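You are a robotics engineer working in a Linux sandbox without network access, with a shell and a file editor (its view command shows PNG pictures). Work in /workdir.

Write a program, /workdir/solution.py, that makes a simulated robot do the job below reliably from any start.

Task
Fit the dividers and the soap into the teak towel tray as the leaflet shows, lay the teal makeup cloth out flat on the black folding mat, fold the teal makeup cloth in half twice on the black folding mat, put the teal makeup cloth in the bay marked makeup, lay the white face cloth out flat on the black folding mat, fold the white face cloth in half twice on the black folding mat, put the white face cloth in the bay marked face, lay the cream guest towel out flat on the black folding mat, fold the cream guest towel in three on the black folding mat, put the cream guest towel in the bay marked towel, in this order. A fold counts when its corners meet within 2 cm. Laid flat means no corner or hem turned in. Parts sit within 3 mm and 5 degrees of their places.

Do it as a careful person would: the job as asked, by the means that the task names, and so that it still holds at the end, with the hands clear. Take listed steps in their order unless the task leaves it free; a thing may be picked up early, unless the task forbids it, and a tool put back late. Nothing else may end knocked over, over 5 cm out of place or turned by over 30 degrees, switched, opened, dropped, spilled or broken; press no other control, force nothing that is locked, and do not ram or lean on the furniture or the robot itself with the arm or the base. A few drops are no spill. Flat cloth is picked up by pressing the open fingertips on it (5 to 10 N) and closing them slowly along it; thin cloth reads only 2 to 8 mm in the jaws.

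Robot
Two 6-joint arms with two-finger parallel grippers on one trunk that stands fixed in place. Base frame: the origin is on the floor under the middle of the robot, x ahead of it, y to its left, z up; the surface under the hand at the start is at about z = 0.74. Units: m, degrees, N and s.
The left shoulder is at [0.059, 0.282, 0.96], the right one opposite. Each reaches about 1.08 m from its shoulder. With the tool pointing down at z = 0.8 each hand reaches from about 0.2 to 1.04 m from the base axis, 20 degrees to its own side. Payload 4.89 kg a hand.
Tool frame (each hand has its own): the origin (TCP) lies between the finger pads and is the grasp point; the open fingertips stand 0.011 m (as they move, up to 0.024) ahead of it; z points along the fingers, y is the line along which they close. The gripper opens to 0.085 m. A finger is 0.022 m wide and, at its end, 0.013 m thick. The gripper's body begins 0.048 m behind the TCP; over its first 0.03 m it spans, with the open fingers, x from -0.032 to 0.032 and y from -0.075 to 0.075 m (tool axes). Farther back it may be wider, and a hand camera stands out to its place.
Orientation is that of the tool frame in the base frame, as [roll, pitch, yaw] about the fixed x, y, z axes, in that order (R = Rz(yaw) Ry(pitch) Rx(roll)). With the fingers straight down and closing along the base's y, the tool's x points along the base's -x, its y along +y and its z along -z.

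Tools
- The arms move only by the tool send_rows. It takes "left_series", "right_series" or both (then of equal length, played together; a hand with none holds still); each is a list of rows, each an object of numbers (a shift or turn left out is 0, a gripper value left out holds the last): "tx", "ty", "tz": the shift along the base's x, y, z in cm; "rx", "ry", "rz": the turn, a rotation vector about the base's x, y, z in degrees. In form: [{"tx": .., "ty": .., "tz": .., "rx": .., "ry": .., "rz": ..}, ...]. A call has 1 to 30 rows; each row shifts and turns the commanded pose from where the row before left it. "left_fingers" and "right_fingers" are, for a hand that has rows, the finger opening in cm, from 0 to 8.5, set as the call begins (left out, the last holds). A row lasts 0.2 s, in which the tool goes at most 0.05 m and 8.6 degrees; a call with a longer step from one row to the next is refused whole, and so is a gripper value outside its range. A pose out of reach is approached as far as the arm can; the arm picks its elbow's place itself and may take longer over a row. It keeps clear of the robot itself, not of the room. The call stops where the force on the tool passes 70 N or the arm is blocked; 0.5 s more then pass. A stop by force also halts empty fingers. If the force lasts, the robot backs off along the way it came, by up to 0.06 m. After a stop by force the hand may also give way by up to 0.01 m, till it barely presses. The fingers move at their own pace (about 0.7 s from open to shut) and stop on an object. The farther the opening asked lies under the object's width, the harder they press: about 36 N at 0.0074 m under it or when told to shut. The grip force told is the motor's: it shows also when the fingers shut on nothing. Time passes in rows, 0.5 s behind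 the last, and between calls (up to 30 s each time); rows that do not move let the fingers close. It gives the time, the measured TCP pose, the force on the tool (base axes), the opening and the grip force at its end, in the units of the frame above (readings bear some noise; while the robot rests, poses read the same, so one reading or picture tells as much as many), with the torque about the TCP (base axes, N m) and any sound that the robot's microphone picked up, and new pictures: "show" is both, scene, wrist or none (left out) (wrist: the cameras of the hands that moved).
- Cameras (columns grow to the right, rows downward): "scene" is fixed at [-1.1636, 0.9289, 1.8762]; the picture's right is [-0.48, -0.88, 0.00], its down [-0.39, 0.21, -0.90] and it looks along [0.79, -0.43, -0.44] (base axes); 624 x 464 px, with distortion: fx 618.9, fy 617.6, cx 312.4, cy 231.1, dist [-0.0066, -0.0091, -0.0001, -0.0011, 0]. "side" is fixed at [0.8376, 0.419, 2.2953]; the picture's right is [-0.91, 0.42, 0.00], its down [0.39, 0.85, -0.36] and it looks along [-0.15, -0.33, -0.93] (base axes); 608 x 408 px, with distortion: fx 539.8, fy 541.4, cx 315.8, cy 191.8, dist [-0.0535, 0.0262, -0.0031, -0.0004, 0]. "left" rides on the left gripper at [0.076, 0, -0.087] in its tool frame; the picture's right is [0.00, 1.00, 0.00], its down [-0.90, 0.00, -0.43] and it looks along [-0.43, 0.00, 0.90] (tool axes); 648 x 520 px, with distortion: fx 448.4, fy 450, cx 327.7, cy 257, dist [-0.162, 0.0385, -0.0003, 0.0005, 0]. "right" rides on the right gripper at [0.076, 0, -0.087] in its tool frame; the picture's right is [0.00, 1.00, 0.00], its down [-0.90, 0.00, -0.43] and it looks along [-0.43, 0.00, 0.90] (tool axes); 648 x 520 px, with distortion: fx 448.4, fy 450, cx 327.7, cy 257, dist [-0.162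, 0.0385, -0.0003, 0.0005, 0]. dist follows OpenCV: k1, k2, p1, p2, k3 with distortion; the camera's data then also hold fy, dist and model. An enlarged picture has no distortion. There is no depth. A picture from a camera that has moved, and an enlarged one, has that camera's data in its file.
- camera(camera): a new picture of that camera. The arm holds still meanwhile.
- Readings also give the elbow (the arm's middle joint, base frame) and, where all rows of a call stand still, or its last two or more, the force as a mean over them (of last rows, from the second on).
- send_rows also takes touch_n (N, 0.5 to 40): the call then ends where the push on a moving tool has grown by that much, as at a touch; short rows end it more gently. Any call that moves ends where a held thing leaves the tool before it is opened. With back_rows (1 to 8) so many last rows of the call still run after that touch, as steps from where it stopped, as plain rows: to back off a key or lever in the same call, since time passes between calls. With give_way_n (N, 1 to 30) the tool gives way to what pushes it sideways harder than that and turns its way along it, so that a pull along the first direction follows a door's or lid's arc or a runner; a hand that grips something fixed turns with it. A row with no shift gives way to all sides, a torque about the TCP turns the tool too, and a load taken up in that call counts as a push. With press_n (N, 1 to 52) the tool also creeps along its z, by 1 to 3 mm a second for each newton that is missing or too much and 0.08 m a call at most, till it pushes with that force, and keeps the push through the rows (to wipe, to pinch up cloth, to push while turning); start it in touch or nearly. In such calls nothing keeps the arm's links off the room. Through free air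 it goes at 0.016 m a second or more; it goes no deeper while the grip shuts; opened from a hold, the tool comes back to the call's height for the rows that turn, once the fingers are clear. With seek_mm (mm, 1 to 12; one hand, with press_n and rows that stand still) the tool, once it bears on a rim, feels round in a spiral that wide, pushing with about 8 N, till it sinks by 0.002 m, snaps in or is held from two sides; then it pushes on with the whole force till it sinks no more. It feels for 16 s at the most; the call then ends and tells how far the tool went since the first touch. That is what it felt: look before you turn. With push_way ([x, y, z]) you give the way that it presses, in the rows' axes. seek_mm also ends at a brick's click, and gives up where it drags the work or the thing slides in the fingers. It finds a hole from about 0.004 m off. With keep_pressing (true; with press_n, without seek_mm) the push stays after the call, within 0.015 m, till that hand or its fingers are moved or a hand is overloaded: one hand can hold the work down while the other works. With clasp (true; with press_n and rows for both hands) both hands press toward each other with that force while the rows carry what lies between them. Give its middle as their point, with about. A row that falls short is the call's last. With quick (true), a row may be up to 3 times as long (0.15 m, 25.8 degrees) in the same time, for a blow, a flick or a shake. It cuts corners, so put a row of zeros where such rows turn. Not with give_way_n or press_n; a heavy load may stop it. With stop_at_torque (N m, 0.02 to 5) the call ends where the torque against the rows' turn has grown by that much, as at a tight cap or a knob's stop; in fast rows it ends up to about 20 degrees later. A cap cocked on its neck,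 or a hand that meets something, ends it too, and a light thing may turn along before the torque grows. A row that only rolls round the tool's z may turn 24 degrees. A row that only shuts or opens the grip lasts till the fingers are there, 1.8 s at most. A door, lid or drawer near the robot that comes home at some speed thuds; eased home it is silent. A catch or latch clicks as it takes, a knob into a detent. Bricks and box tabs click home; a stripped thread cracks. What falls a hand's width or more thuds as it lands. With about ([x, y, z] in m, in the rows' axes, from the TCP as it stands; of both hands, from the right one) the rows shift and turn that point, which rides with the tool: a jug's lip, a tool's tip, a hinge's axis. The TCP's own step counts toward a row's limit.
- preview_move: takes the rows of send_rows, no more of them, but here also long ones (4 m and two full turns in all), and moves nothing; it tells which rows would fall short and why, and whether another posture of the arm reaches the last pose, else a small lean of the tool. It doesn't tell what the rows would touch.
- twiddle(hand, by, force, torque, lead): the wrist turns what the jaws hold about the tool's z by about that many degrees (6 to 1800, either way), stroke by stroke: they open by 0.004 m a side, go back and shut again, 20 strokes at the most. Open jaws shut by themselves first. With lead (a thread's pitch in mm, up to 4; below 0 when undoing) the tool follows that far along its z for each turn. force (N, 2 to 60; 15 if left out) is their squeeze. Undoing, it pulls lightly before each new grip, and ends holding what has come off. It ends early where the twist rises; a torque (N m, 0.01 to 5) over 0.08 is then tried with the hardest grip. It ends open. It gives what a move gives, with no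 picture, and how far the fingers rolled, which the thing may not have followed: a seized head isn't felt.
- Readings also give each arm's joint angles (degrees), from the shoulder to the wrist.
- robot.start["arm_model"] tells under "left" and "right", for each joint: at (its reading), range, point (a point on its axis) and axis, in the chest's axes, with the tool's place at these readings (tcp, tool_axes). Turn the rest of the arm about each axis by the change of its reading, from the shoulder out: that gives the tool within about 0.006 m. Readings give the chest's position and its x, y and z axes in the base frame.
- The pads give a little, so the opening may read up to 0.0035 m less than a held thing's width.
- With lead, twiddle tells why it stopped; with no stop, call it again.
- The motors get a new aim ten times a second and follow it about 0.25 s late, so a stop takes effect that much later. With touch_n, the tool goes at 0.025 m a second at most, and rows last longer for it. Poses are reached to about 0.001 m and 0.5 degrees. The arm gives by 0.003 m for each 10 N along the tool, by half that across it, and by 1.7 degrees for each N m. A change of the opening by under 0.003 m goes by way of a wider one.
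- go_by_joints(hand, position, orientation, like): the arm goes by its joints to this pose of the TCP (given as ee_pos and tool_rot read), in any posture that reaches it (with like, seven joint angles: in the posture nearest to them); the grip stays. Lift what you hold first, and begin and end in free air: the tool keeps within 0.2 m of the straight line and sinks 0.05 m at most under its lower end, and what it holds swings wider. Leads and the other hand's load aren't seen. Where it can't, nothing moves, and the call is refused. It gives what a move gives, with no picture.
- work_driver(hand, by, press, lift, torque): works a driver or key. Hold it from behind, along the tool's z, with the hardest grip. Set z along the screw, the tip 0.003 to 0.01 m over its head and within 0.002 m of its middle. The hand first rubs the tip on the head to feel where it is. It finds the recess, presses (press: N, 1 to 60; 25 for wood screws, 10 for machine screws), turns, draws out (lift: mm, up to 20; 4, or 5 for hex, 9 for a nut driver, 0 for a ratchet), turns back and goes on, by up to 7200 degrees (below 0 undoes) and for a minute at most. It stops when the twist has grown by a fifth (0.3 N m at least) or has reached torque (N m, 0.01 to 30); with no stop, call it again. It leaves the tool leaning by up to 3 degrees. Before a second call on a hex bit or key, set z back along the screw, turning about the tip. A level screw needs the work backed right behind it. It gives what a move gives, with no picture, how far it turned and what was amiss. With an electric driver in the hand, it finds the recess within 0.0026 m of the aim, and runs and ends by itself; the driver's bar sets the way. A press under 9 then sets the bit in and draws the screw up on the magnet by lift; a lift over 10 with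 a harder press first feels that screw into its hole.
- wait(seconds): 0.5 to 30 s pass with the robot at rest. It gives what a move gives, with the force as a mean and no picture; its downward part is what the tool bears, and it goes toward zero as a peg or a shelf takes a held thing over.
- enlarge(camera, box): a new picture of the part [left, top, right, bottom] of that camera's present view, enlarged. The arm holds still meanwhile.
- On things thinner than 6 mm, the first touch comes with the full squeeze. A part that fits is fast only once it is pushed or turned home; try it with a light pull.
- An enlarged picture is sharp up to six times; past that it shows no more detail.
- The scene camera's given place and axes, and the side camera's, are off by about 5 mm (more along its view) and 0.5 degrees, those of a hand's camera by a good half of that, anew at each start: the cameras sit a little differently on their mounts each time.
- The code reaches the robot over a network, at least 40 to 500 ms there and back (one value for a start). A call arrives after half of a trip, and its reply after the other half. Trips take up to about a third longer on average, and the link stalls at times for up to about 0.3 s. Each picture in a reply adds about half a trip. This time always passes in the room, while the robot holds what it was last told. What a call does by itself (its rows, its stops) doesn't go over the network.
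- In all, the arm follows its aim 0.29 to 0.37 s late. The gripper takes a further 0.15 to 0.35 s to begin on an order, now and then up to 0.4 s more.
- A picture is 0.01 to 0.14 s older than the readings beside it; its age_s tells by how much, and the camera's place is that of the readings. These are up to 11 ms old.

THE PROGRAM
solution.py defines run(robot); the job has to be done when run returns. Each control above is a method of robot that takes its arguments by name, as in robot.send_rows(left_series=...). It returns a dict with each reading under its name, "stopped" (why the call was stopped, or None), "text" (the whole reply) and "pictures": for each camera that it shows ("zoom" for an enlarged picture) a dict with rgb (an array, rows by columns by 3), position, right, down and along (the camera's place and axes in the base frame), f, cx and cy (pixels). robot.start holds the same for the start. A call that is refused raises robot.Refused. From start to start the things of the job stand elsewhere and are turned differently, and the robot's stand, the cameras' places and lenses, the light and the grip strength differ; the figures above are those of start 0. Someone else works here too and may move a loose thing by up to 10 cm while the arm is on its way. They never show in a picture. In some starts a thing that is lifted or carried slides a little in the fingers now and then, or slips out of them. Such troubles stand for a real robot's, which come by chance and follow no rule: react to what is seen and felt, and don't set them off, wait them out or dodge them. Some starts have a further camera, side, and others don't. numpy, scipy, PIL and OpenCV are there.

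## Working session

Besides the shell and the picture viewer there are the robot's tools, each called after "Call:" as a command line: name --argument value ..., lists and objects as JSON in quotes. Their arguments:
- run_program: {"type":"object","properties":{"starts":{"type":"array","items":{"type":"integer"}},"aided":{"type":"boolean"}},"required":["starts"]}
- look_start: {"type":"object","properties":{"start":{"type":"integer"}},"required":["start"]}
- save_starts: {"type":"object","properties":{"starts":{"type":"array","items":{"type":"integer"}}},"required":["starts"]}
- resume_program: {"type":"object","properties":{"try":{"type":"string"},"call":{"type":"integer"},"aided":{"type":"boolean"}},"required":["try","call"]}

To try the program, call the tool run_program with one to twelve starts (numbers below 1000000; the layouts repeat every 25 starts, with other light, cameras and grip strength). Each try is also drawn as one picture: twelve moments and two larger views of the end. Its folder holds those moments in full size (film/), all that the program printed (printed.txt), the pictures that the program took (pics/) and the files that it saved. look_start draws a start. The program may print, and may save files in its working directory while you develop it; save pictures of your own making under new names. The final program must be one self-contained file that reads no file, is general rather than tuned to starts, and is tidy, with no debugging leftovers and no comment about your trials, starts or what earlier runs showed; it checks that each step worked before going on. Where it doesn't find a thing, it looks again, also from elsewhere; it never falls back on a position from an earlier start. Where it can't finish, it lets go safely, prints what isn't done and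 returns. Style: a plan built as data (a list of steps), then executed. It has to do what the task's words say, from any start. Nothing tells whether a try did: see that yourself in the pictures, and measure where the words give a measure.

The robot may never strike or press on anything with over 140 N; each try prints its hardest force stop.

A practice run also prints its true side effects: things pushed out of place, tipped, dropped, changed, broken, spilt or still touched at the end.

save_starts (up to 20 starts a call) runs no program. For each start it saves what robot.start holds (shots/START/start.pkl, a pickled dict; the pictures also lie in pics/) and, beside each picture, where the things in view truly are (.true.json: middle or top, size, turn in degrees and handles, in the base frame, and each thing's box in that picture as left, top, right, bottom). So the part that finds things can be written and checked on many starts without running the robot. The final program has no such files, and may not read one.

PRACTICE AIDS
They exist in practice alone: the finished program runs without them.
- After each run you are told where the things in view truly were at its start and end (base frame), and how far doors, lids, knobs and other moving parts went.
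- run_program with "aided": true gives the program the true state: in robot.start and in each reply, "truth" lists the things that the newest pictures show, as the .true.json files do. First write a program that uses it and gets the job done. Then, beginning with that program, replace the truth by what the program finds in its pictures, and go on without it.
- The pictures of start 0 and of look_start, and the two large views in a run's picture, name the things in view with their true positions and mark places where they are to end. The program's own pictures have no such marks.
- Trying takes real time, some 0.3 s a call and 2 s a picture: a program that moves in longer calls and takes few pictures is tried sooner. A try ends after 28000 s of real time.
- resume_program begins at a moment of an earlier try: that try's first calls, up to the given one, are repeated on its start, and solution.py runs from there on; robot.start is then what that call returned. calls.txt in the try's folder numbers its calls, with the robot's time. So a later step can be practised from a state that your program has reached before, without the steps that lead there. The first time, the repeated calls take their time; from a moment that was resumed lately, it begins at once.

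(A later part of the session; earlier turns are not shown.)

```bash
cd /workdir; ls; ls dev; wc -l dev/p*.py; cat /tmp/ed2.py; cat dev/driver.txt; cat /tmp/fk4.py
```

```text
dev
pics
runs
shots
solution.py
start0
tools
v
__pycache__
base.py
core.py
dbg.py
driver.txt
driver017.txt
driver021.txt
driver022.txt
driver023.txt
driver025.txt
fake.py
looks.py
off.py
old_p1i.txt
old_p2.txt
old_p4e.txt
old_p5.txt
old_p5b.txt
old_p5c.txt
old_p5d.txt
old_p5e.txt
old_p5f.txt
old_p5g.txt
old_p5h.txt
old_p5i.txt
p1_motion.py
p2_vision.py
p3_eyes.py
p4_parts.py
p5_cloth.py
p6_plan.py
replay.py
truth.py
vis.py
  342 dev/p1_motion.py
  339 dev/p2_vision.py
   71 dev/p3_eyes.py
  364 dev/p4_parts.py
  671 dev/p5_cloth.py
   55 dev/p6_plan.py
 1842 total
import glob
def edit(f,pairs):
    s=open(f).read()
    for a,b in pairs:
        assert s.count(a)>=1,(f,a)
        s=s.replace(a,b)
    open(f,'w').write(s)
def core():
    open('/workdir/dev/core.py','w').write(''.join(open(f).read() for f in sorted(glob.glob('/workdir/dev/p[0-9]*_*.py'))))
import sys,os; sys.path.insert(0,'/workdir/dev')
import core,dbg,numpy as np,traceback
def run(robot):
    spy=dbg.Spy(robot); dbg.hook(core,spy); n=dbg.layout(); k=[n]
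    core.TIME_LIMIT=1850; S={}
    def say(*a): print(*[str(x)[:90] for x in a]) if 'failed' in a[0] or 'Stop' in a[0] or 'hands clear' in a[0][:40] else 0; spy.say('P',*a)
    core.print=say
    def snap(tag,*args):
        if tag is None: dbg.TAG[0]=args[0]; return
        if tag=='begin': S['a'],S['e'],S['t'],S['c']=args; return
        if tag=='failed':
            if not isinstance(args[0],core.Trouble): spy.say('EXC',traceback.format_exc())
            return
    core.snap=snap
    W=core.ClothWork; half,lay,carry=W.fold_in_half,W.lay_flat,W.carry_to_bay; G=core.GENTLE
    def fold(w,cloth): dbg.TAG[0]='flat'; return half(w,cloth)
    def flat(w,cloth): dbg.TAG[0]='heap'; spy.say('CLOTH',cloth.name); return lay(w,cloth)
    def stow(w,cloth):
        k[0]+=1; core.GENTLE=G if k[0]%3 else core.FIRM; spy.say('VAR',{'gentle':len(core.GENTLE)}); return carry(w,cloth)
    W.fold_in_half,W.lay_flat,W.carry_to_bay=fold,flat,stow
    dbg.guarded(spy,lambda: core.run(spy))
import sys,os; sys.path[:0]=['/workdir/dev','/workdir']; os.environ['FAKE']='1'
import fake,solution,core,dbg,glob,numpy as np,truth,time
s=dbg.layout(); T=truth.things(s); m=np.array(T.get('black folding mat',{'top':[.545,.03]})['top'][:2])
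def cal(e): e.mat=m
core.Eyes.calibrate=cal
def ft(t): t.tray=core.Box(m+(0.043,-0.38),0,core.TRAY_HALF,core.TABLE,core.TRAY_RIM)
core.TrayWork.find_tray=ft
core.TrayWork.fit=lambda t,p: t.find_tray()
core.Blob.deepest_edge=lambda b,*a:0.0
rng=np.random.default_rng(s); cnt={}
def bay(w,cloth):
    if cloth.name[0]=='w' and not cnt.get('redo'): cnt['redo']=1; cnt[cloth.name]=-2; raise core.Undone('test')
    w.stowed.append(cloth)
core.ClothWork.check_bay=bay
def look(w,cloth,distance=0.5):
    k=cnt[cloth.name]=cnt.get(cloth.name,-1)+1
    t=w.mat; size=np.array(cloth.size); half=size/2; yaw=rng.normal(0,3); off=rng.normal(0,0.006,2); tag=dbg.TAG[0]; side=1 if m[1]<0.03 else -1
    if k==-1: t=w.tray.at(*cloth.bay); half=np.array([.06,.06])
    elif k==0: t=m+{'t':(-0.04,0.33),'w':(0.17,0.39),'c':(0.27,0.13)}[cloth.name[0]]; half=np.array([0.08,0.06])
    elif k==1: half=np.array([0.07,0.1]); yaw=rng.uniform(0,90)
    elif k==2: half=np.array([0.125,0.06]); off=w.lane(0.03,0.07)-m
    elif k in(3,4): half=half*0.93; off=w.lane(0.03,0.04)-m
    elif tag=='fold1': half=np.array([0.123,0.062]); off=w.lane(0.03,0.06)-m
    elif tag in("fold2","pick","fold3","slid"):
        half,off=(np.array([0.123,0.055]),np.array([0,side*0.108])) if cloth is core.CREAM else (np.array([0.062,0.062]),w.lane(0.03,0.06)-m-0.06*core.X)
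    else: off=(w.lane(0.03,0.04)-m)*(0.3 if cloth is core.CREAM else 1); half=half-0.002; yaw/=2
    w.arms.travel({'left':core.lookout('left',t,distance),'right':w.eyes.parked('right')})
    c=core.Chart.__new__(core.Chart); c.cell=0.001; c.origin=t-(0.24,0.36); c.xy=c.origin+0.001*np.moveaxis(np.mgrid[:480,:720],0,-1); c.seen=np.ones((480,720),bool)
    b=c.blobs(c.box(t+off,half,yaw),0.004)[0]; w.places[cloth]=b.middle; return b
core.ClothWork.look=look
r=fake.Fake(s); o=r.send_rows
def sr(**k):
    x=dict(o(**k),stopped=None)
    for h in core.HANDS:
        if k.get(h+'_fingers')==0: r.s[h+'_grip_width']=x[h+'_grip_width']=0.005
    return x
r.send_rows=sr
t0=time.time(); solution.run(r); L=open('log.txt').read(); print(s,m,'noroute',L.count('no route'),'t',r.s['time_s'],'cpu',round(time.time()-t0))
```

```bash
cd /workdir; cat dev/p1_motion.py dev/p6_plan.py
```

```text
"""Fits the dividers and the soap into the towel tray, then lays flat, folds and puts away three cloths.

Everything is found with the hand cameras. The plan is a list of steps; each step checks its own result,
and one that fails is tried again, for a cloth from laying it flat."""

import contextlib
import itertools
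from collections import Counter, namedtuple

import cv2
import numpy as np
from scipy import ndimage, optimize, spatial
from scipy.spatial.transform import Rotation

HANDS = ("left", "right")
SIDE = {"left": 1, "right": -1}
OTHER = {"left": "right", "right": "left"}

# The robot (m).
TIP = 0.024                                  # shut fingertips ahead of the TCP
WRIST = 0.242                                # wrist centre behind the TCP
ARM_LENGTH = 0.805                           # usable distance from shoulder to first wrist joint
LENS = np.array([0.076, 0.0, -0.087])        # hand camera in the tool frame
WIDE = 0.085
TIME_LIMIT = 2700                            # s
LEANS = [s * t for t in (0, 2, 4, 6, 8, 10, 13, 16, 20, 24, 28, 32) for s in (1, -1)][1:]
FINGERS_DOWN = Rotation.from_euler("xyz", [180, 0, 180], degrees=True)


def note(*a):
    pass


def draw(*a, **k):
    pass


def snap(*a, **k):
    pass


class Trouble(Exception):
    """A move or a check went wrong; the step may be tried again."""


class Short(Trouble):
    """An arm did not get as far as it was told to."""


class Slipped(Trouble):
    """The robot felt what it held leave the fingers."""


class Undone(Trouble):
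    """A cloth has lost its shape and has to be laid flat again."""


class Hopeless(Exception):
    """No further try is worth beginning."""


# ---------------------------------------------------------------- geometry

def unit(v):
    return np.asarray(v, float) / max(np.linalg.norm(v), 1e-9)


def heading(v):
    return np.degrees(np.arctan2(v[1], v[0]))


def way(angle):
    return np.array([np.cos(np.radians(angle)), np.sin(np.radians(angle))])


def across(v):
    return np.array([-v[1], v[0]])


def millimetres(lengths):
    return ", ".join(f"{1000 * length:.0f}" for length in lengths) + " mm"


def wrap(angle, period=360):
    return (angle + period / 2) % period - period / 2


def pose(xy, z, yaw=0.0, lean=(0.0, 0.0)):
    """Fingertip point, turn about the vertical and the level way the fingers lean (degrees).

    At yaw 0 the jaws close along y and the camera is on the robot's side of the hand."""
    return np.array([xy[0], xy[1], z, yaw, lean[0], lean[1]], float)


def shifted(q, xy=(0.0, 0.0), z=0.0):
    return q + pose(xy, z)


def rotation_of(q):
    return (Rotation.from_rotvec([q[5], -q[4], 0], degrees=True)
            * Rotation.from_euler("z", q[3], degrees=True) * FINGERS_DOWN)


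def tcp_of(q):
    return q[:3] - rotation_of(q).apply([0, 0, TIP])


def edge_drop(q):
    """How much lower than the fingertips' middle their edge stands when the hand leans."""
    return 0.011 * np.sin(np.radians(np.linalg.norm(q[4:])))


def drawn_back(opening):
    """How far the fingertips draw back when the jaws open that wide."""
    return 0.013 * (opening / WIDE) ** 2.5


def shoulder(hand):
    return np.array([0.06, 0.42 * SIDE[hand], 0.96])


def wrist_of(hand, q):
    """Wrist centre, second and first wrist joint, and the shoulder joint in the forearm's plane."""
    axis = rotation_of(q).apply([0, 0, 1])
    wrist = q[:3] - (WRIST + TIP) * axis
    out = (wrist - shoulder(hand))[:2]
    turn = heading(out) + SIDE[hand] * np.degrees(np.arcsin(min(1, 0.134 / np.linalg.norm(out))))
    normal = np.append(across(way(turn)), 0)
    second = wrist - 0.1 * unit(np.cross(axis, normal))
    return wrist, second, second + 0.134 * SIDE[hand] * normal, shoulder(hand)


def arm_stretch(hand, q):
    first, root = wrist_of(hand, q)[2:]
    return np.linalg.norm(first - root)


def arm_spheres(hand, q):
    """Rows of (x, y, z, radius) that roughly fill the hand, its camera and plug, the wrist and the forearm."""
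    wrist, second, first, root = wrist_of(hand, q)
    half = (first - root) / 2
    up = unit(np.cross(half, np.cross([0, 0, 1], half)))
    elbow = root + half + up * np.sqrt(max(0, 0.41 ** 2 - half @ half))
    x, y, z = rotation_of(q).as_matrix().T
    body = q[:3] - 0.09 * z
    links = [(q[:3] - 0.01 * z, body, 0.016), (body - 0.04 * y, body + 0.04 * y, 0.03), (body, wrist - 0.02 * z, 0.042),
             (body, tcp_of(q) + LENS[0] * x + LENS[2] * z, 0.028), (body - 0.034 * x, body - 0.034 * x - 0.05 * z, 0.016),
             (wrist, second, 0.055), (second, first, 0.055), (first, elbow, 0.05)]
    return np.vstack([np.c_[np.linspace(a, b, 7), np.full(7, radius)] for a, b, radius in links])


def gap_between(a, b):
    return (spatial.distance.cdist(a[:, :3], b[:, :3]) - a[:, 3:] - b[:, 3]).min()


def arm_gap(poses):
    """The room left between the two arms."""
    return gap_between(*(arm_spheres(h, poses[h]) for h in HANDS))


def wrist_roll(hand, q):
    """The angle of the arm's last joint."""
    wrist, second = wrist_of(hand, q)[:2]
    return q[3] + wrap(heading(rotation_of(q).inv().apply(second - wrist)) - q[3])


def in_reach(hand, q, length=ARM_LENGTH):
    return arm_stretch(hand, q) < length and abs(wrist_roll(hand, q)) < 168


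def leaned(hand, q, along=None, length=ARM_LENGTH):
    """The pose, leaned just far enough to be in reach (away from the shoulder, or along a line)."""
    out = unit(q[:2] - shoulder(hand)[:2])
    step = out if along is None else along * np.sign(along @ out)
    q = q.copy()
    for _ in range(45):
        if arm_stretch(hand, q) < length:
            break
        q[4:] += step
    return q


def paired(poses, lines=None, above=0.0):
    """Both poses, leaned as little as will keep them in reach and clear of each other.

    Each hand leans along its line only. The poses stay good that far above. None if no lean will do."""
    def usable(h, q):
        return in_reach(h, q) and in_reach(h, shifted(q, z=above))

    if all(usable(h, q) for h, q in poses.items()) and arm_gap(poses) > 0.015:
        return poses
    apart = unit(poses["left"][:2] - poses["right"][:2])
    choices = []
    for h in HANDS:
        ways = [lines[h]] if lines else [apart, unit(poses[h][:2] - shoulder(h)[:2])]
        tried = [(t * t, poses[h] + pose((0, 0), 0, 0, t * w)) for w in ways for t in LEANS]
        choices.append([(cost, q, arm_spheres(h, q)) for cost, q in tried if usable(h, q)])
    for left, right in sorted(itertools.product(*choices), key=lambda pair: pair[0][0] + pair[1][0]):
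        if gap_between(left[2], right[2]) > 0.015:
            return {"left": left[1], "right": right[1]}


# ---------------------------------------------------------------- moving

class Arms:
    """Moves both hands through fingertip poses and keeps the newest readings."""

    def __init__(self, robot):
        self.robot = robot
        self.reading = robot.start
        self.force_stops = 0
        self.aim = {h: pose((0, 0), 0) for h in HANDS}
        for h in HANDS:
            self.aim[h] = self.measured(h)

    def call(self, name, **arguments):
        try:
            reply = getattr(self.robot, name)(**arguments)
        except self.robot.Refused as refusal:
            raise Trouble(f"{name} was refused: {refusal}")
        if "left_ee_pos" in reply:
            self.reading = reply
        return reply

    def tool(self, hand):
        return (np.array(self.reading[hand + "_ee_pos"]),
                Rotation.from_euler("xyz", self.reading[hand + "_tool_rot"], degrees=True))

    def measured(self, hand):
        tcp, turn = self.tool(hand)
        axis = turn.apply([0, 0, 1])
        lean = unit(axis[:2]) * np.degrees(np.arccos(np.clip(-axis[2], -1, 1)))
        upright = Rotation.from_rotvec([-lean[1], lean[0], 0], degrees=True) * turn
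        yaw = heading(-upright.apply([1, 0, 0]))
        yaw = self.aim[hand][3] + wrap(yaw - self.aim[hand][3])
        tip = tcp + TIP * axis
        return pose(tip, tip[2], yaw, lean)

    def check_limits(self):
        if self.reading["time_s"] > TIME_LIMIT:
            raise Hopeless("the job has taken too long")
        if self.force_stops >= 3:
            raise Hopeless("the arms keep being held fast")

    def width(self, hand):
        return self.reading[hand + "_grip_width"]

    def grip(self, hand):
        return self.reading[hand + "_grasp_force"]

    def go(self, paths, speed=0.24, fingers=None, rest=0, **options):
        """Takes each hand through its list of poses, in step. Returns whether a touch ended it.

        Once a move has been stopped by force, all further ones are slow."""
        speed = min(speed, 0.08) if self.force_stops else speed
        paths = {h: np.atleast_2d(p) for h, p in paths.items()}
        still = {h: (p == self.aim[h]).all() for h, p in paths.items()}
        track = {h: [self.aim[h] if still[h] else self.measured(h)] for h in paths}
        for i in range(max(len(p) for p in paths.values())):
            legs = {h: (track[h][-1], p[min(i, len(p) - 1)]) for h, p in paths.items()}
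            count = 1
            for a, b in legs.values():
                turn = np.hypot(b[3] - a[3], np.linalg.norm(b[4:] - a[4:]))
                length = np.linalg.norm(b[:3] - a[:3])
                count = max(count, turn / 8, length / (0.2 * speed),
                            (length + TIP * np.radians(np.linalg.norm(b[4:] - a[4:]))) / 0.049)
            for h, (a, b) in legs.items():
                track[h] += list(np.linspace(a, b, int(np.ceil(count)) + 1)[1:])
        for poses in track.values():
            poses += [poses[-1]] * rest
        total = len(next(iter(track.values()))) - 1
        size = int(np.ceil(total / np.ceil(total / 30)))
        for first in range(0, total, size):
            part = {h: poses[first:first + size + 1] for h, poses in track.items()}
            arguments = {h + "_series": [row_between(a, b) for a, b in zip(p, p[1:])] for h, p in part.items()}
            arguments.update({h + "_fingers": round(100 * w, 2) for h, w in (fingers or {}).items() if first == 0})
            stopped = self.call("send_rows", **arguments, **options)["stopped"]
            astray = False
            for h, p in part.items():
                self.aim[h] = p[-1]
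                now = self.measured(h)
                off = np.linalg.norm(now[:3] - p[-1][:3]) > 0.012 or np.abs(now[3:] - p[-1][3:]).max() > 4
                if stopped or off or "press_n" in options:
                    self.aim[h] = now
                astray |= off and "press_n" not in options
            if stopped and "as much as was asked" in stopped:
                return True
            if stopped:
                self.force_stops += "passed its limit" in stopped
                raise (Slipped if "left the tool" in stopped else Trouble)(stopped)
            if astray:
                snap("short", arguments)
                raise Short("an arm fell short of its aim")
        return False

    def travel(self, goals, **options):
        """A free move by the first route on which the arms keep clear of each other; tried higher up if it fails."""
        end = {**self.aim, **goals}
        for rise in (0, 0.08, 0.16):
            now = dict(self.aim)
            high = {h: leaned(h, pose(q, min(q[2] + rise, 1.1), q[3])) for h, q in now.items()} if rise else now
            wide = [{h: shifted(q[h], (-0.04, 0.13 * SIDE[h])) for h in HANDS} for q in (high, end)]
            routes = [[end], [{**high, "left": end["left"]}, end], [{**high, "right": end["right"]}, end],
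                      [wide[1], end], [*wide, end]]

            def room(route):
                return min(arm_gap({h: a[h] + t * (b[h] - a[h]) for h in HANDS})
                           for a, b in zip([high] + route, route) for t in np.linspace(0.1, 1, 8))

            route = next((r for r in routes if room(r) > 0.015 + rise / 2), None) or max(routes, key=room)
            try:
                return self.go({h: [stop[h] for stop in [high] * bool(rise) + route] for h in HANDS}, **options)
            except Short:
                if rise > 0.1:
                    raise

    def settle(self, hand, q):
        """Repeats a short move until the hand reads as standing just there."""
        for _ in range(4):
            self.go({hand: q + 1e-9 * (self.aim[hand] == q)}, speed=0.08, rest=1)
            miss = self.measured(hand) - q
            note("settle", 1000 * miss[:3], miss[3:])
            if np.abs(miss[:3]).max() < 0.0005 and np.abs(miss[3:]).max() < 0.2:
                break

    def clear_away(self):
        """Opens the hands and lifts them, as far as they will go."""
        with contextlib.suppress(Trouble):
            self.stay(HANDS, fingers={h: min(WIDE, self.width(h) + 0.015) for h in HANDS})
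        for h, q in list(self.aim.items()):
            with contextlib.suppress(Trouble):
                self.go({h: leaned(h, shifted(q, z=max(0, 0.9 - q[2])))})

    def stay(self, hands, rows=1, **options):
        return self.go({h: self.aim[h] for h in hands}, rest=rows - 1, **options)


def row_between(a, b):
    shift = 100 * (tcp_of(b) - tcp_of(a))
    turn = (rotation_of(b) * rotation_of(a).inv()).as_rotvec(degrees=True)
    return {k: round(float(v), 4) for k, v in zip(("tx", "ty", "tz", "rx", "ry", "rz"), (*shift, *turn))}



# ---------------------------------------------------------------- the plan

TRIES = 10

# A step's action takes its things and returns what it measured of the result.
Step = namedtuple("Step", "what action things", defaults=[()])


def make_plan(eyes, trays, cloths):
    twice = [("in half", cloths.fold_in_half), ("in half again", cloths.fold_again)]
    in_three = [("in three", cloths.fold_in_three)]
    plan = [Step("find the mat and calibrate the hand cameras", eyes.calibrate)]
    plan += [Step(f"fit the {part.name}", trays.fit, (part,)) for part in (LONG, SHORT, SOAP)]
    for cloth, folds in ((TEAL, twice), (WHITE, twice), (CREAM, in_three)):
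        plan += [Step(f"lay the {cloth.name} out flat", cloths.lay_flat, (cloth,)),
                 *(Step(f"fold the {cloth.name} {how}", fold, (cloth,)) for how, fold in folds),
                 Step(f"put the {cloth.name} in its bay", cloths.stow, (cloth,))]
    return plan + [Step("take the hands clear", eyes.park)]


def execute(plan, arms, recover):
    """Does the steps in their order and returns those that are left undone."""
    index, failures = 0, Counter()
    while index < len(plan) and max(failures.values(), default=0) < TRIES:
        step = plan[index]
        try:
            arms.check_limits()
            result = step.action(*step.things)
            print(f"{arms.reading['time_s']:.0f} s, done: {step.what}" + (f" ({result})" if result else ""))
            index += 1
        except Hopeless as reason:
            print(f"Stopping: {reason}")
            break
        except (Trouble, ValueError, IndexError) as trouble:
            print(f"{arms.reading['time_s']:.0f} s, failed: {step.what}: {trouble}")
            snap("failed", trouble)
            failures[index] += 1
            recover()
            if isinstance(trouble, Undone):
                index = [s.things for s in plan].index(step.things)
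    return plan[index:]


def run(robot):
    arms = Arms(robot)
    eyes = Eyes(arms)
    trays = TrayWork(arms, eyes)
    cloths = ClothWork(arms, eyes, trays)
    snap("begin", arms, eyes, trays, cloths)
    left = execute(make_plan(eyes, trays, cloths), arms, cloths.recover)
    if left:
        cloths.recover()
        print("Not done: " + "; ".join(step.what for step in left))
```

```bash
cd /workdir; cat dev/p5_cloth.py | sed -n 1,360p
```

```text
# ---------------------------------------------------------------- cloths

X, Y = np.eye(2)
PRESS = 5.5                                  # push of the open fingertips on cloth (N)
SCOOP_PRESS = 7                              # the same where they gather up several layers
BEYOND = 0.004                               # how far outside a hem the outer fingertip comes down
SHUT = 0.011                                 # the opening at which a scoop has gathered its fold
HELD = 0.0013                                # the jaws read less than this when they are empty
FOLD_SCOOP = 0.052                           # the opening that takes up two layers
STOW_SCOOP = 0.058                           # the opening that takes up a folded cloth
MOST_OFFSET = 0.018                          # the most by which a layer's corner may lie inside a folded cloth's outline
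MOST_EASE = 0.004                            # the most by which creases may blur the outline of a flat cloth

# A cloth's colour test, its size flat and folded, and the middle and half sizes of its bay in the tray's axes.
Cloth = namedtuple("Cloth", "name colour size folded bay bay_half")
TEAL = Cloth("teal makeup cloth", is_teal, (0.25, 0.25), (0.125, 0.125), (0.091, 0.076), (0.088, 0.079))
WHITE = Cloth("white face cloth", is_white, (0.25, 0.25), (0.125, 0.125), (-0.091, 0.076), (0.088, 0.079))
CREAM = Cloth("cream guest towel", is_cream, (0.25, 0.325), (0.247, 0.108), (0.031, -0.082), (0.148, 0.073))


class Hem:
    """A stretch of outline that two hands could take, with the cloth to its left.

    full is the length of the cloth's side if the stretch runs from corner to corner.
    A hem without a worth is just a line between two outlying points."""

    def __init__(self, start, end, worth, full=None, blunt=(0, 0)):
        self.start, self.end, self.worth, self.full, self.blunt = start, end, worth, full, blunt
        self.length = np.linalg.norm(end - start)
        self.along = unit(end - start)
        self.inward = across(self.along)


def hems_of(blob, cloth):
    """Whole sides between two corners and straight runs from a square corner, the likeliest true hems first."""
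    corners, hems = corners_of(blob), []
    for a, b in itertools.permutations(corners, 2):
        length = np.linalg.norm(b.point - a.point)
        full = min((side for side in cloth.size if side > length - 0.012), default=np.inf)
        if length < 0.85 * full or max(a.squareness, b.squareness) < 0.3 or max(a.angle, b.angle) > 135:
            continue
        depth = (stretch_of(blob.outline, a.index, b.index) - a.point) @ across(unit(b.point - a.point))
        if depth.min() > -0.013 and depth.max() < 0.035:
            worth = 0.22 + 0.14 * (a.squareness + b.squareness) - 4 * abs(full - 0.004 - length) - 3 * np.abs(depth).mean()
            hems.append(Hem(a.point, b.point, worth, full, (a.blunt, b.blunt)))
    for c in corners:
        for step in (1, -1) if c.squareness > 0.25 else ():
            points = np.roll(blob.outline, -c.index, 0)[::step][int(2000 * c.blunt):int(1000 * max(cloth.size)) - 20] - c.point
            bent = (n for n in range(30, len(points), 3) if np.abs(points[:n] @ across(unit(points[n]))).max() > 0.008)
            end = points[next(bent, len(points)) - 12]
            if np.linalg.norm(end) > 0.09:
                worth = (0.04 + min(np.linalg.norm(end), 0.2)) * np.sqrt(c.squareness)
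                hems.append(Hem(*(c.point, c.point + end)[::step], worth, None, (c.blunt, 0)[::step]))
    return sorted(hems, key=lambda hem: -hem.worth)


class Sheet:
    """A patch taken as four-cornered: its axes are those nearest to the base's x and y.

    blunt tells how far the outline stays short of each corner, tips how pointed it is there, dents how far each side bends."""

    def __init__(self, blob):
        self.blob, outline = blob, blob.outline
        frame = blob.rectangle()
        turn = wrap(heading(frame[1] - frame[0]), 90)
        marks = [np.argmax(outline @ way(turn + 45 + 90 * k)) for k in range(4)]
        edges = [stretch_of(outline, a, b) for a, b in zip(marks, np.roll(marks, -1))]
        self.corners = outline[marks]
        self.dents = np.zeros(4)
        if min(map(len, edges)) > 50:
            lines = [Line(edge, 0.15) for edge in edges]
            self.corners = np.array([lines[k - 1].meet(lines[k]) for k in range(4)])
            self.dents = np.array([Line(edge[25:-25]).bend if len(edge) > 60 else 0 for edge in edges])
        gaps = spatial.distance.cdist(self.corners, outline)
        self.blunt = gaps.min(1)
        self.tips = ndimage.minimum_filter1d(blob.angles(9), 29, mode="wrap")[gaps.argmin(1)]
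        self.turned = (self.tips > 133) & (self.blunt > 0.004) | (self.blunt > 0.0105)
        far_left, near_left, near_right, far_right = self.corners
        self.middle = self.corners.mean(0)
        spans = np.array([far_left + far_right - near_left - near_right, far_left + near_left - far_right - near_right]) / 2
        self.size = np.linalg.norm(spans, axis=1)
        self.x, self.y = map(unit, spans)
        self.sides = np.linalg.norm(np.roll(self.corners, -1, 0) - self.corners, axis=1)
        self.diagonals = np.linalg.norm(self.corners[:2] - self.corners[2:], axis=1)

    def measures(self, size, slack):
        return (np.abs(self.sides - np.tile(size, 2)) < np.resize(slack, 4)).all()

    def describe(self, offset):
        return f"sides {millimetres(self.sides)}, layers {millimetres([offset])} apart"

    def is_spread(self, cloth, slack):
        return self.measures(np.subtract(cloth.size, 0.004), slack) and np.ptp(self.diagonals) < 1.5 * slack

    def is_flat(self, cloth, ease):
        return (self.is_spread(cloth, 0.009 + ease) and self.blob.area > (0.935 - 3 * ease) * np.prod(cloth.size)
                and self.blunt.max() < 0.013 and self.dents.max() < 0.011 + ease)


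def overshoot(halved, folded):
    """How far the upper layers of a second fold reach past the lower ones, on the left and on the right.

    The outline shows it where they are too long, the place of the crease where they are too short."""
    near = halved.corners[[1, 2]]
    beyond = (near - folded.corners[[1, 2]]) @ halved.x
    spare = (halved.corners[[0, 3]] + near - 2 * folded.corners[[0, 3]]) @ halved.x
    return np.where(beyond > 0.006, beyond, np.minimum(beyond, spare - 0.004))


def scoop_depth(opening):
    """How far inside the cloth's edge a scoop ends."""
    return opening - BEYOND - SHUT / 2


def station(middle, z, angle, lean=(0, 0), slack=0.003):
    """Where two hands hold a line of cloth: its middle, height and way, their lean and how slack they leave it."""
    return np.array([*middle, z, angle, *lean, slack])


class Hold:
    """Two hands on one line of cloth; angle is the way from the right hand to the left."""

    def __init__(self, middle, span, angle, twists):
        self.middle, self.span, self.angle, self.twists = middle, span, angle, twists

    def poses(self, at):
        half = way(at[3]) * (self.span - at[6]) / 2
        return {h: pose(at[:2] + SIDE[h] * half, at[2], at[3] + self.twists[h], at[4:6]) for h in HANDS}

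    def leg(self, a, b, first, splits=2):
        """Both hands' poses on the way from the first ones, at station a, to station b; None if there is no way."""
        last = paired(self.poses(b))
        if last:
            halfway = {h: (first[h] + last[h]) / 2 for h in HANDS}
            if arm_gap(halfway) > 0.008 and all(in_reach(h, halfway[h], 0.813) for h in HANDS):
                return [last]
            before = splits and self.leg(a, (a + b) / 2, first, splits - 1)
            after = before and self.leg((a + b) / 2, b, before[-1], splits - 1)
            return before + after if after else None

    def route(self, stations):
        """The poses at the grip, then the leg to each station; None if the arms can't pass through them all."""
        stations = [station(self.middle, MAT, self.angle, slack=0), *stations]
        both = self.poses(stations[0])
        route = [[paired(both, {h: way(q[3]) for h, q in both.items()}, 0.06)]]
        for a, b in zip(stations, stations[1:]):
            leg = route[-1][-1] and self.leg(a, b, route[-1][-1])
            if not leg:
                return None
            route.append(leg)
        return route


def best_route(a, b, stations_for):
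    """The least strained way for two hands to take the points a and b and pass through the hold's stations.

    The jaws close across the line between the points."""
    found = []
    for right, left in ((a, b), (b, a)):
        angle = wrap(heading(left - right) - 90) + 90
        for inward in ((0, 0), (180, 0), (0, 180)) if -20 < angle < 200 else ():
            hold = Hold((a + b) / 2, np.linalg.norm(b - a), angle, {"right": -inward[0], "left": inward[1] - 180})
            route = hold.route(stations_for(hold))
            if route:
                strain = sum(np.linalg.norm(q[4:]) for q in route[0][0].values()) + abs(angle - 90) / 2 + 0.05 * sum(inward)
                found.append((strain, hold, route))
                break
    if not found:
        raise Trouble("the two hands can't take the cloth there")
    return min(found, key=lambda option: option[0])[1:]


def tracks(legs):
    return {h: [both[h] for leg in legs for both in leg] for h in HANDS}


class ClothWork:
    """Lays cloths flat, folds them and puts them in their bays."""

    def __init__(self, arms, eyes, trays):
        self.arms, self.eyes, self.trays = arms, eyes, trays
        self.places, self.stowed, self.holding = {}, [], []
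        self.last_move = self.led = None
        self.dice = np.random.default_rng(0)

    @property
    def mat(self):
        return self.eyes.mat

    @property
    def tray(self):
        return self.trays.tray

    @property
    def better_hand(self):
        return "right" if self.mat[1] < 0.03 else "left"

    def lane(self, right, left):
        """A point on the mat within those limits of its middle, towards where both arms reach well."""
        return self.mat + Y * np.clip(0.4 * (0.03 - self.mat[1]), -right, left)

    def on_mat(self, points, margin=0.008):
        return (np.abs(points - self.mat) < MAT_HALF + margin).all()

    # -- looking

    def patch(self, chart, cloth):
        """The largest patch of the cloth's colour, leaving out the leaflet, the soap and the cloths in their bays."""
        tray = self.tray
        x, y = np.moveaxis(chart.xy - self.mat, -1, 0)
        room = chart.box(tray.middle, TRAY_HALF + 0.03, tray.yaw) & ~is_tray(chart)
        for middle, half in [(SOAP.seat, POCKET_HALF)] + [(other.bay, other.bay_half) for other in self.stowed]:
            room &= ~chart.box(tray.at(*middle), half, tray.yaw)
        room |= (x > -0.19) & (y > np.where(x < 0.33, -0.21, -0.1))
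        blob = next(iter(chart.blobs(cloth.colour(chart) & room, 0.005)), None)
        draw(chart, blob, cloth)
        return blob

    def look(self, cloth, distance=0.5):
        """The cloth's patch, sought where it was left and then all over the table."""
        areas = [self.mat + offset for offset in ((0.08, 0.33), (0.22, 0.08), (0, 0), (0, 0.5), (0.25, 0.45), (0.04, -0.33))]
        target = self.places[cloth] if cloth in self.places else areas.pop(0)
        for _ in range(10):
            view = self.eyes.view("left" if target[1] > -0.02 else "right", target, distance)
            blob = self.patch(Chart(view, target, (0.24, 0.36), MAT + 0.002), cloth)
            if blob and blob.whole:
                self.places[cloth] = blob.middle
                return blob
            if not blob and not areas:
                break
            target, distance = blob.middle if blob else areas.pop(0), 0.6
        raise Trouble(f"the {cloth.name} is not in sight")

    def seen_flat(self, cloth):
        sheet = Sheet(self.look(cloth))
        if not (self.on_mat(sheet.corners) and sheet.is_flat(cloth, MOST_EASE + 0.002)):
            raise Undone("it no longer lies flat on the mat")
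        return sheet

    def seen_halved(self, cloth):
        sheet = Sheet(self.look(cloth, 0.36))
        note("ONCE", 1000 * sheet.sides, 1000 * sheet.diagonals, 1000 * sheet.dents, 1000 * sheet.blunt, sheet.blob.deepest_edge(sheet.corners), 1000 * (sheet.middle - self.mat))
        if not sheet.measures((0.246, 0.121), (0.014, 0.012)):
            raise Undone(f"folded once, its sides are {millimetres(sheet.sides)}")
        return sheet

    def seen_folded(self, cloth, leeway=0.0):
        sheet = Sheet(self.look(cloth, 0.24 + 0.5 * cloth.folded[0]))
        offset = sheet.blob.deepest_edge(sheet.corners if cloth is CREAM else sheet.corners[1:3])
        note("FOLDED", 1000 * sheet.sides, 1000 * sheet.diagonals, 1000 * sheet.dents, 1000 * sheet.blunt, offset, 1000 * (sheet.middle - self.mat))
        snap("inspect", cloth, sheet.middle)
        if not sheet.measures(cloth.folded, 0.015 + leeway / 2) or offset > MOST_OFFSET + leeway:
            raise Undone(f"it is not neatly folded ({sheet.describe(offset)})")
        return sheet, offset

    # -- taking hold and letting go

    def clears_tray(self, q):
        knuckles = [q[:2] + s * 0.055 * way(q[3] + 90) - 0.05 * np.radians(q[4:]) for s in (1, -1)]
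        return min(self.tray.distance(p) for p in knuckles) > 0.025

    def approach(self, grips, opening):
        """Brings those hands to their poses and the other one out of the way."""
        parked = {h: self.eyes.parked(h, *grips.values()) for h in HANDS}
        self.arms.travel({**parked, **grips}, fingers={h: opening for h in grips})

    def shut(self, hands, press):
        """Shuts the pressing fingers; a squeeze that stalls is renewed clear of the mat."""
        arms = self.arms
        with contextlib.suppress(Slipped):
            arms.stay(hands, 4, press_n=press, fingers={h: 0 for h in hands})
        note("closed", [(h, arms.width(h), arms.reading[h + "_grasp_force"]) for h in hands])
        if max(map(arms.width, hands)) > 0.028:
            raise Trouble("the fingers did not shut on the cloth")
        weak = [h for h in hands if arms.grip(h) < 18]
        if weak:
            arms.go({h: shifted(arms.aim[h], z=0.005) for h in weak},
                    fingers={h: max(0.0032, arms.width(h) + 0.0005) for h in weak})
            arms.stay(weak, fingers={h: 0 for h in weak})

    def pinch(self, grips, opening, toward=np.zeros(2), tilt=0.0, scoop=0, least=HELD):
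        """Presses the open fingertips on the cloth and shuts them, so that the hands end in those poses.

        In a scoop, made in so many steps, the inner fingertip stays where it is and the outer one gathers up
        every layer of an edge. toward tells which side the cloth is on."""
        arms, hands, press = self.arms, list(grips), SCOOP_PRESS if scoop else PRESS
        inward = {h: way(q[3] + 90) * np.sign(way(q[3] + 90) @ toward) for h, q in grips.items()}
        grips = {h: q + pose(-inward[h] * bool(scoop) * (opening - SHUT) / 2, edge_drop(q), 0, tilt * inward[h])
                 for h, q in grips.items()}
        self.approach({h: shifted(q, z=0.06) for h, q in grips.items()}, opening)
        for _ in range(2):
            arms.go({h: shifted(q, z=0.005) for h, q in grips.items()}, speed=0.1)
            arms.stay(grips, 4, press_n=press)
            widths = np.linspace(opening, SHUT, scoop + 1)
            for before, width in zip(widths, widths[1:]):
                with contextlib.suppress(Slipped):
                    arms.go({h: shifted(arms.aim[h], inward[h] * (before - width) / 2) for h in grips}, speed=0.012,
                            press_n=press, fingers={h: width for h in grips})
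                if any(arms.width(h) > width + 0.012 and arms.grip(h) > 10 for h in grips):
                    raise Trouble("a fingertip is caught")
            self.shut(list(grips), press)
            note("pinched", opening, [(h, arms.width(h), arms.reading[h + "_grasp_force"], round(np.linalg.norm(q[4:]))) for h, q in grips.items()])
            grips = {h: shifted(q, 0.005 * inward[h]) for h, q in grips.items() if arms.width(h) < least}
            if not grips:
                self.holding = hands
                return
            opening += 0.01
            arms.go({h: shifted(q, z=0.025) for h, q in grips.items()}, fingers={h: opening for h in grips}, rest=2)
        raise Trouble("the pinch is empty")

    def release(self, opening):
        """Opens the hands that hold cloth, and tells which they are."""
        hands, self.holding = self.holding, []
        self.arms.stay(hands, fingers={h: opening for h in hands})
        return hands

    def rise(self, hands):
        self.arms.go({h: leaned(h, shifted(self.arms.aim[h], z=0.07)) for h in hands})

    def brush_out(self, forward, height, stroke, opening=0.05):
        """Lets go of a hem and strokes it forward with the rear fingertips, so that it unrolls."""
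        low = {h: pose(q, MAT + height + edge_drop(q) - drawn_back(opening), q[3], q[4:]) for h, q in self.arms.aim.items()}
        hands = self.release(opening)
        self.arms.go({h: [low[h], leaned(h, shifted(low[h], stroke * forward))] for h in hands}, speed=0.06)
        self.rise(hands)

    def lay_crease(self, route, forward):
        """Pinches up a crease, takes it along a route of four legs and draws the fingers off it."""
        arms = self.arms
        self.pinch(route[0][0], 0.042)
        arms.go(tracks(route[1:3]), speed=0.11, rest=2)
        arms.go(tracks(route[3:]), speed=0.1)
        self.release(0.02)
        arms.go({h: [leaned(h, shifted(q, 0.022 * forward, 0.014)), leaned(h, shifted(q, 0.025 * forward, 0.05))]
                 for h, q in arms.aim.items()}, speed=0.1)
        arms.go(route[2][-1])

    def recover(self):
        """After a trouble: lowers onto the mat any cloth that hangs from the hands, and clears them away."""
        held, self.holding = {h: self.arms.aim[h] for h in self.holding}, []
        if held and min(q[2] for q in held.values()) > TRAY_RIM + 0.02:
            shift = self.mat - np.mean([q[:2] for q in held.values()], 0)
            stops = [{h: leaned(h, pose(q[:2] + shift, z or q[2], q[3])) for h, q in held.items()} for z in (None, MAT + 0.04)]
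            if len(held) == 2:
                stops = [paired(both) for both in stops]
            if all(stops):
                with contextlib.suppress(Trouble):
                    self.arms.go({h: [stop[h] for stop in stops] for h in held}, speed=0.12)
        self.arms.clear_away()

    # -- laying flat

    def fetch(self, cloth, blob):
        """Lifts the cloth out of the tray and trails it onto the mat."""
        hand, length = "right", np.linalg.norm(cloth.size)
        point = max(blob.chart.xy[blob.depths() > 0.012][::41], key=lambda p: min(self.trays.wall_gap(p), 0.05)
                    + 0.1 * np.linalg.norm(p - blob.middle) + 0.005 * self.dice.random())
        q = pose(point, TRAY_FLOOR + 0.06, self.tray.yaw + 90)
```

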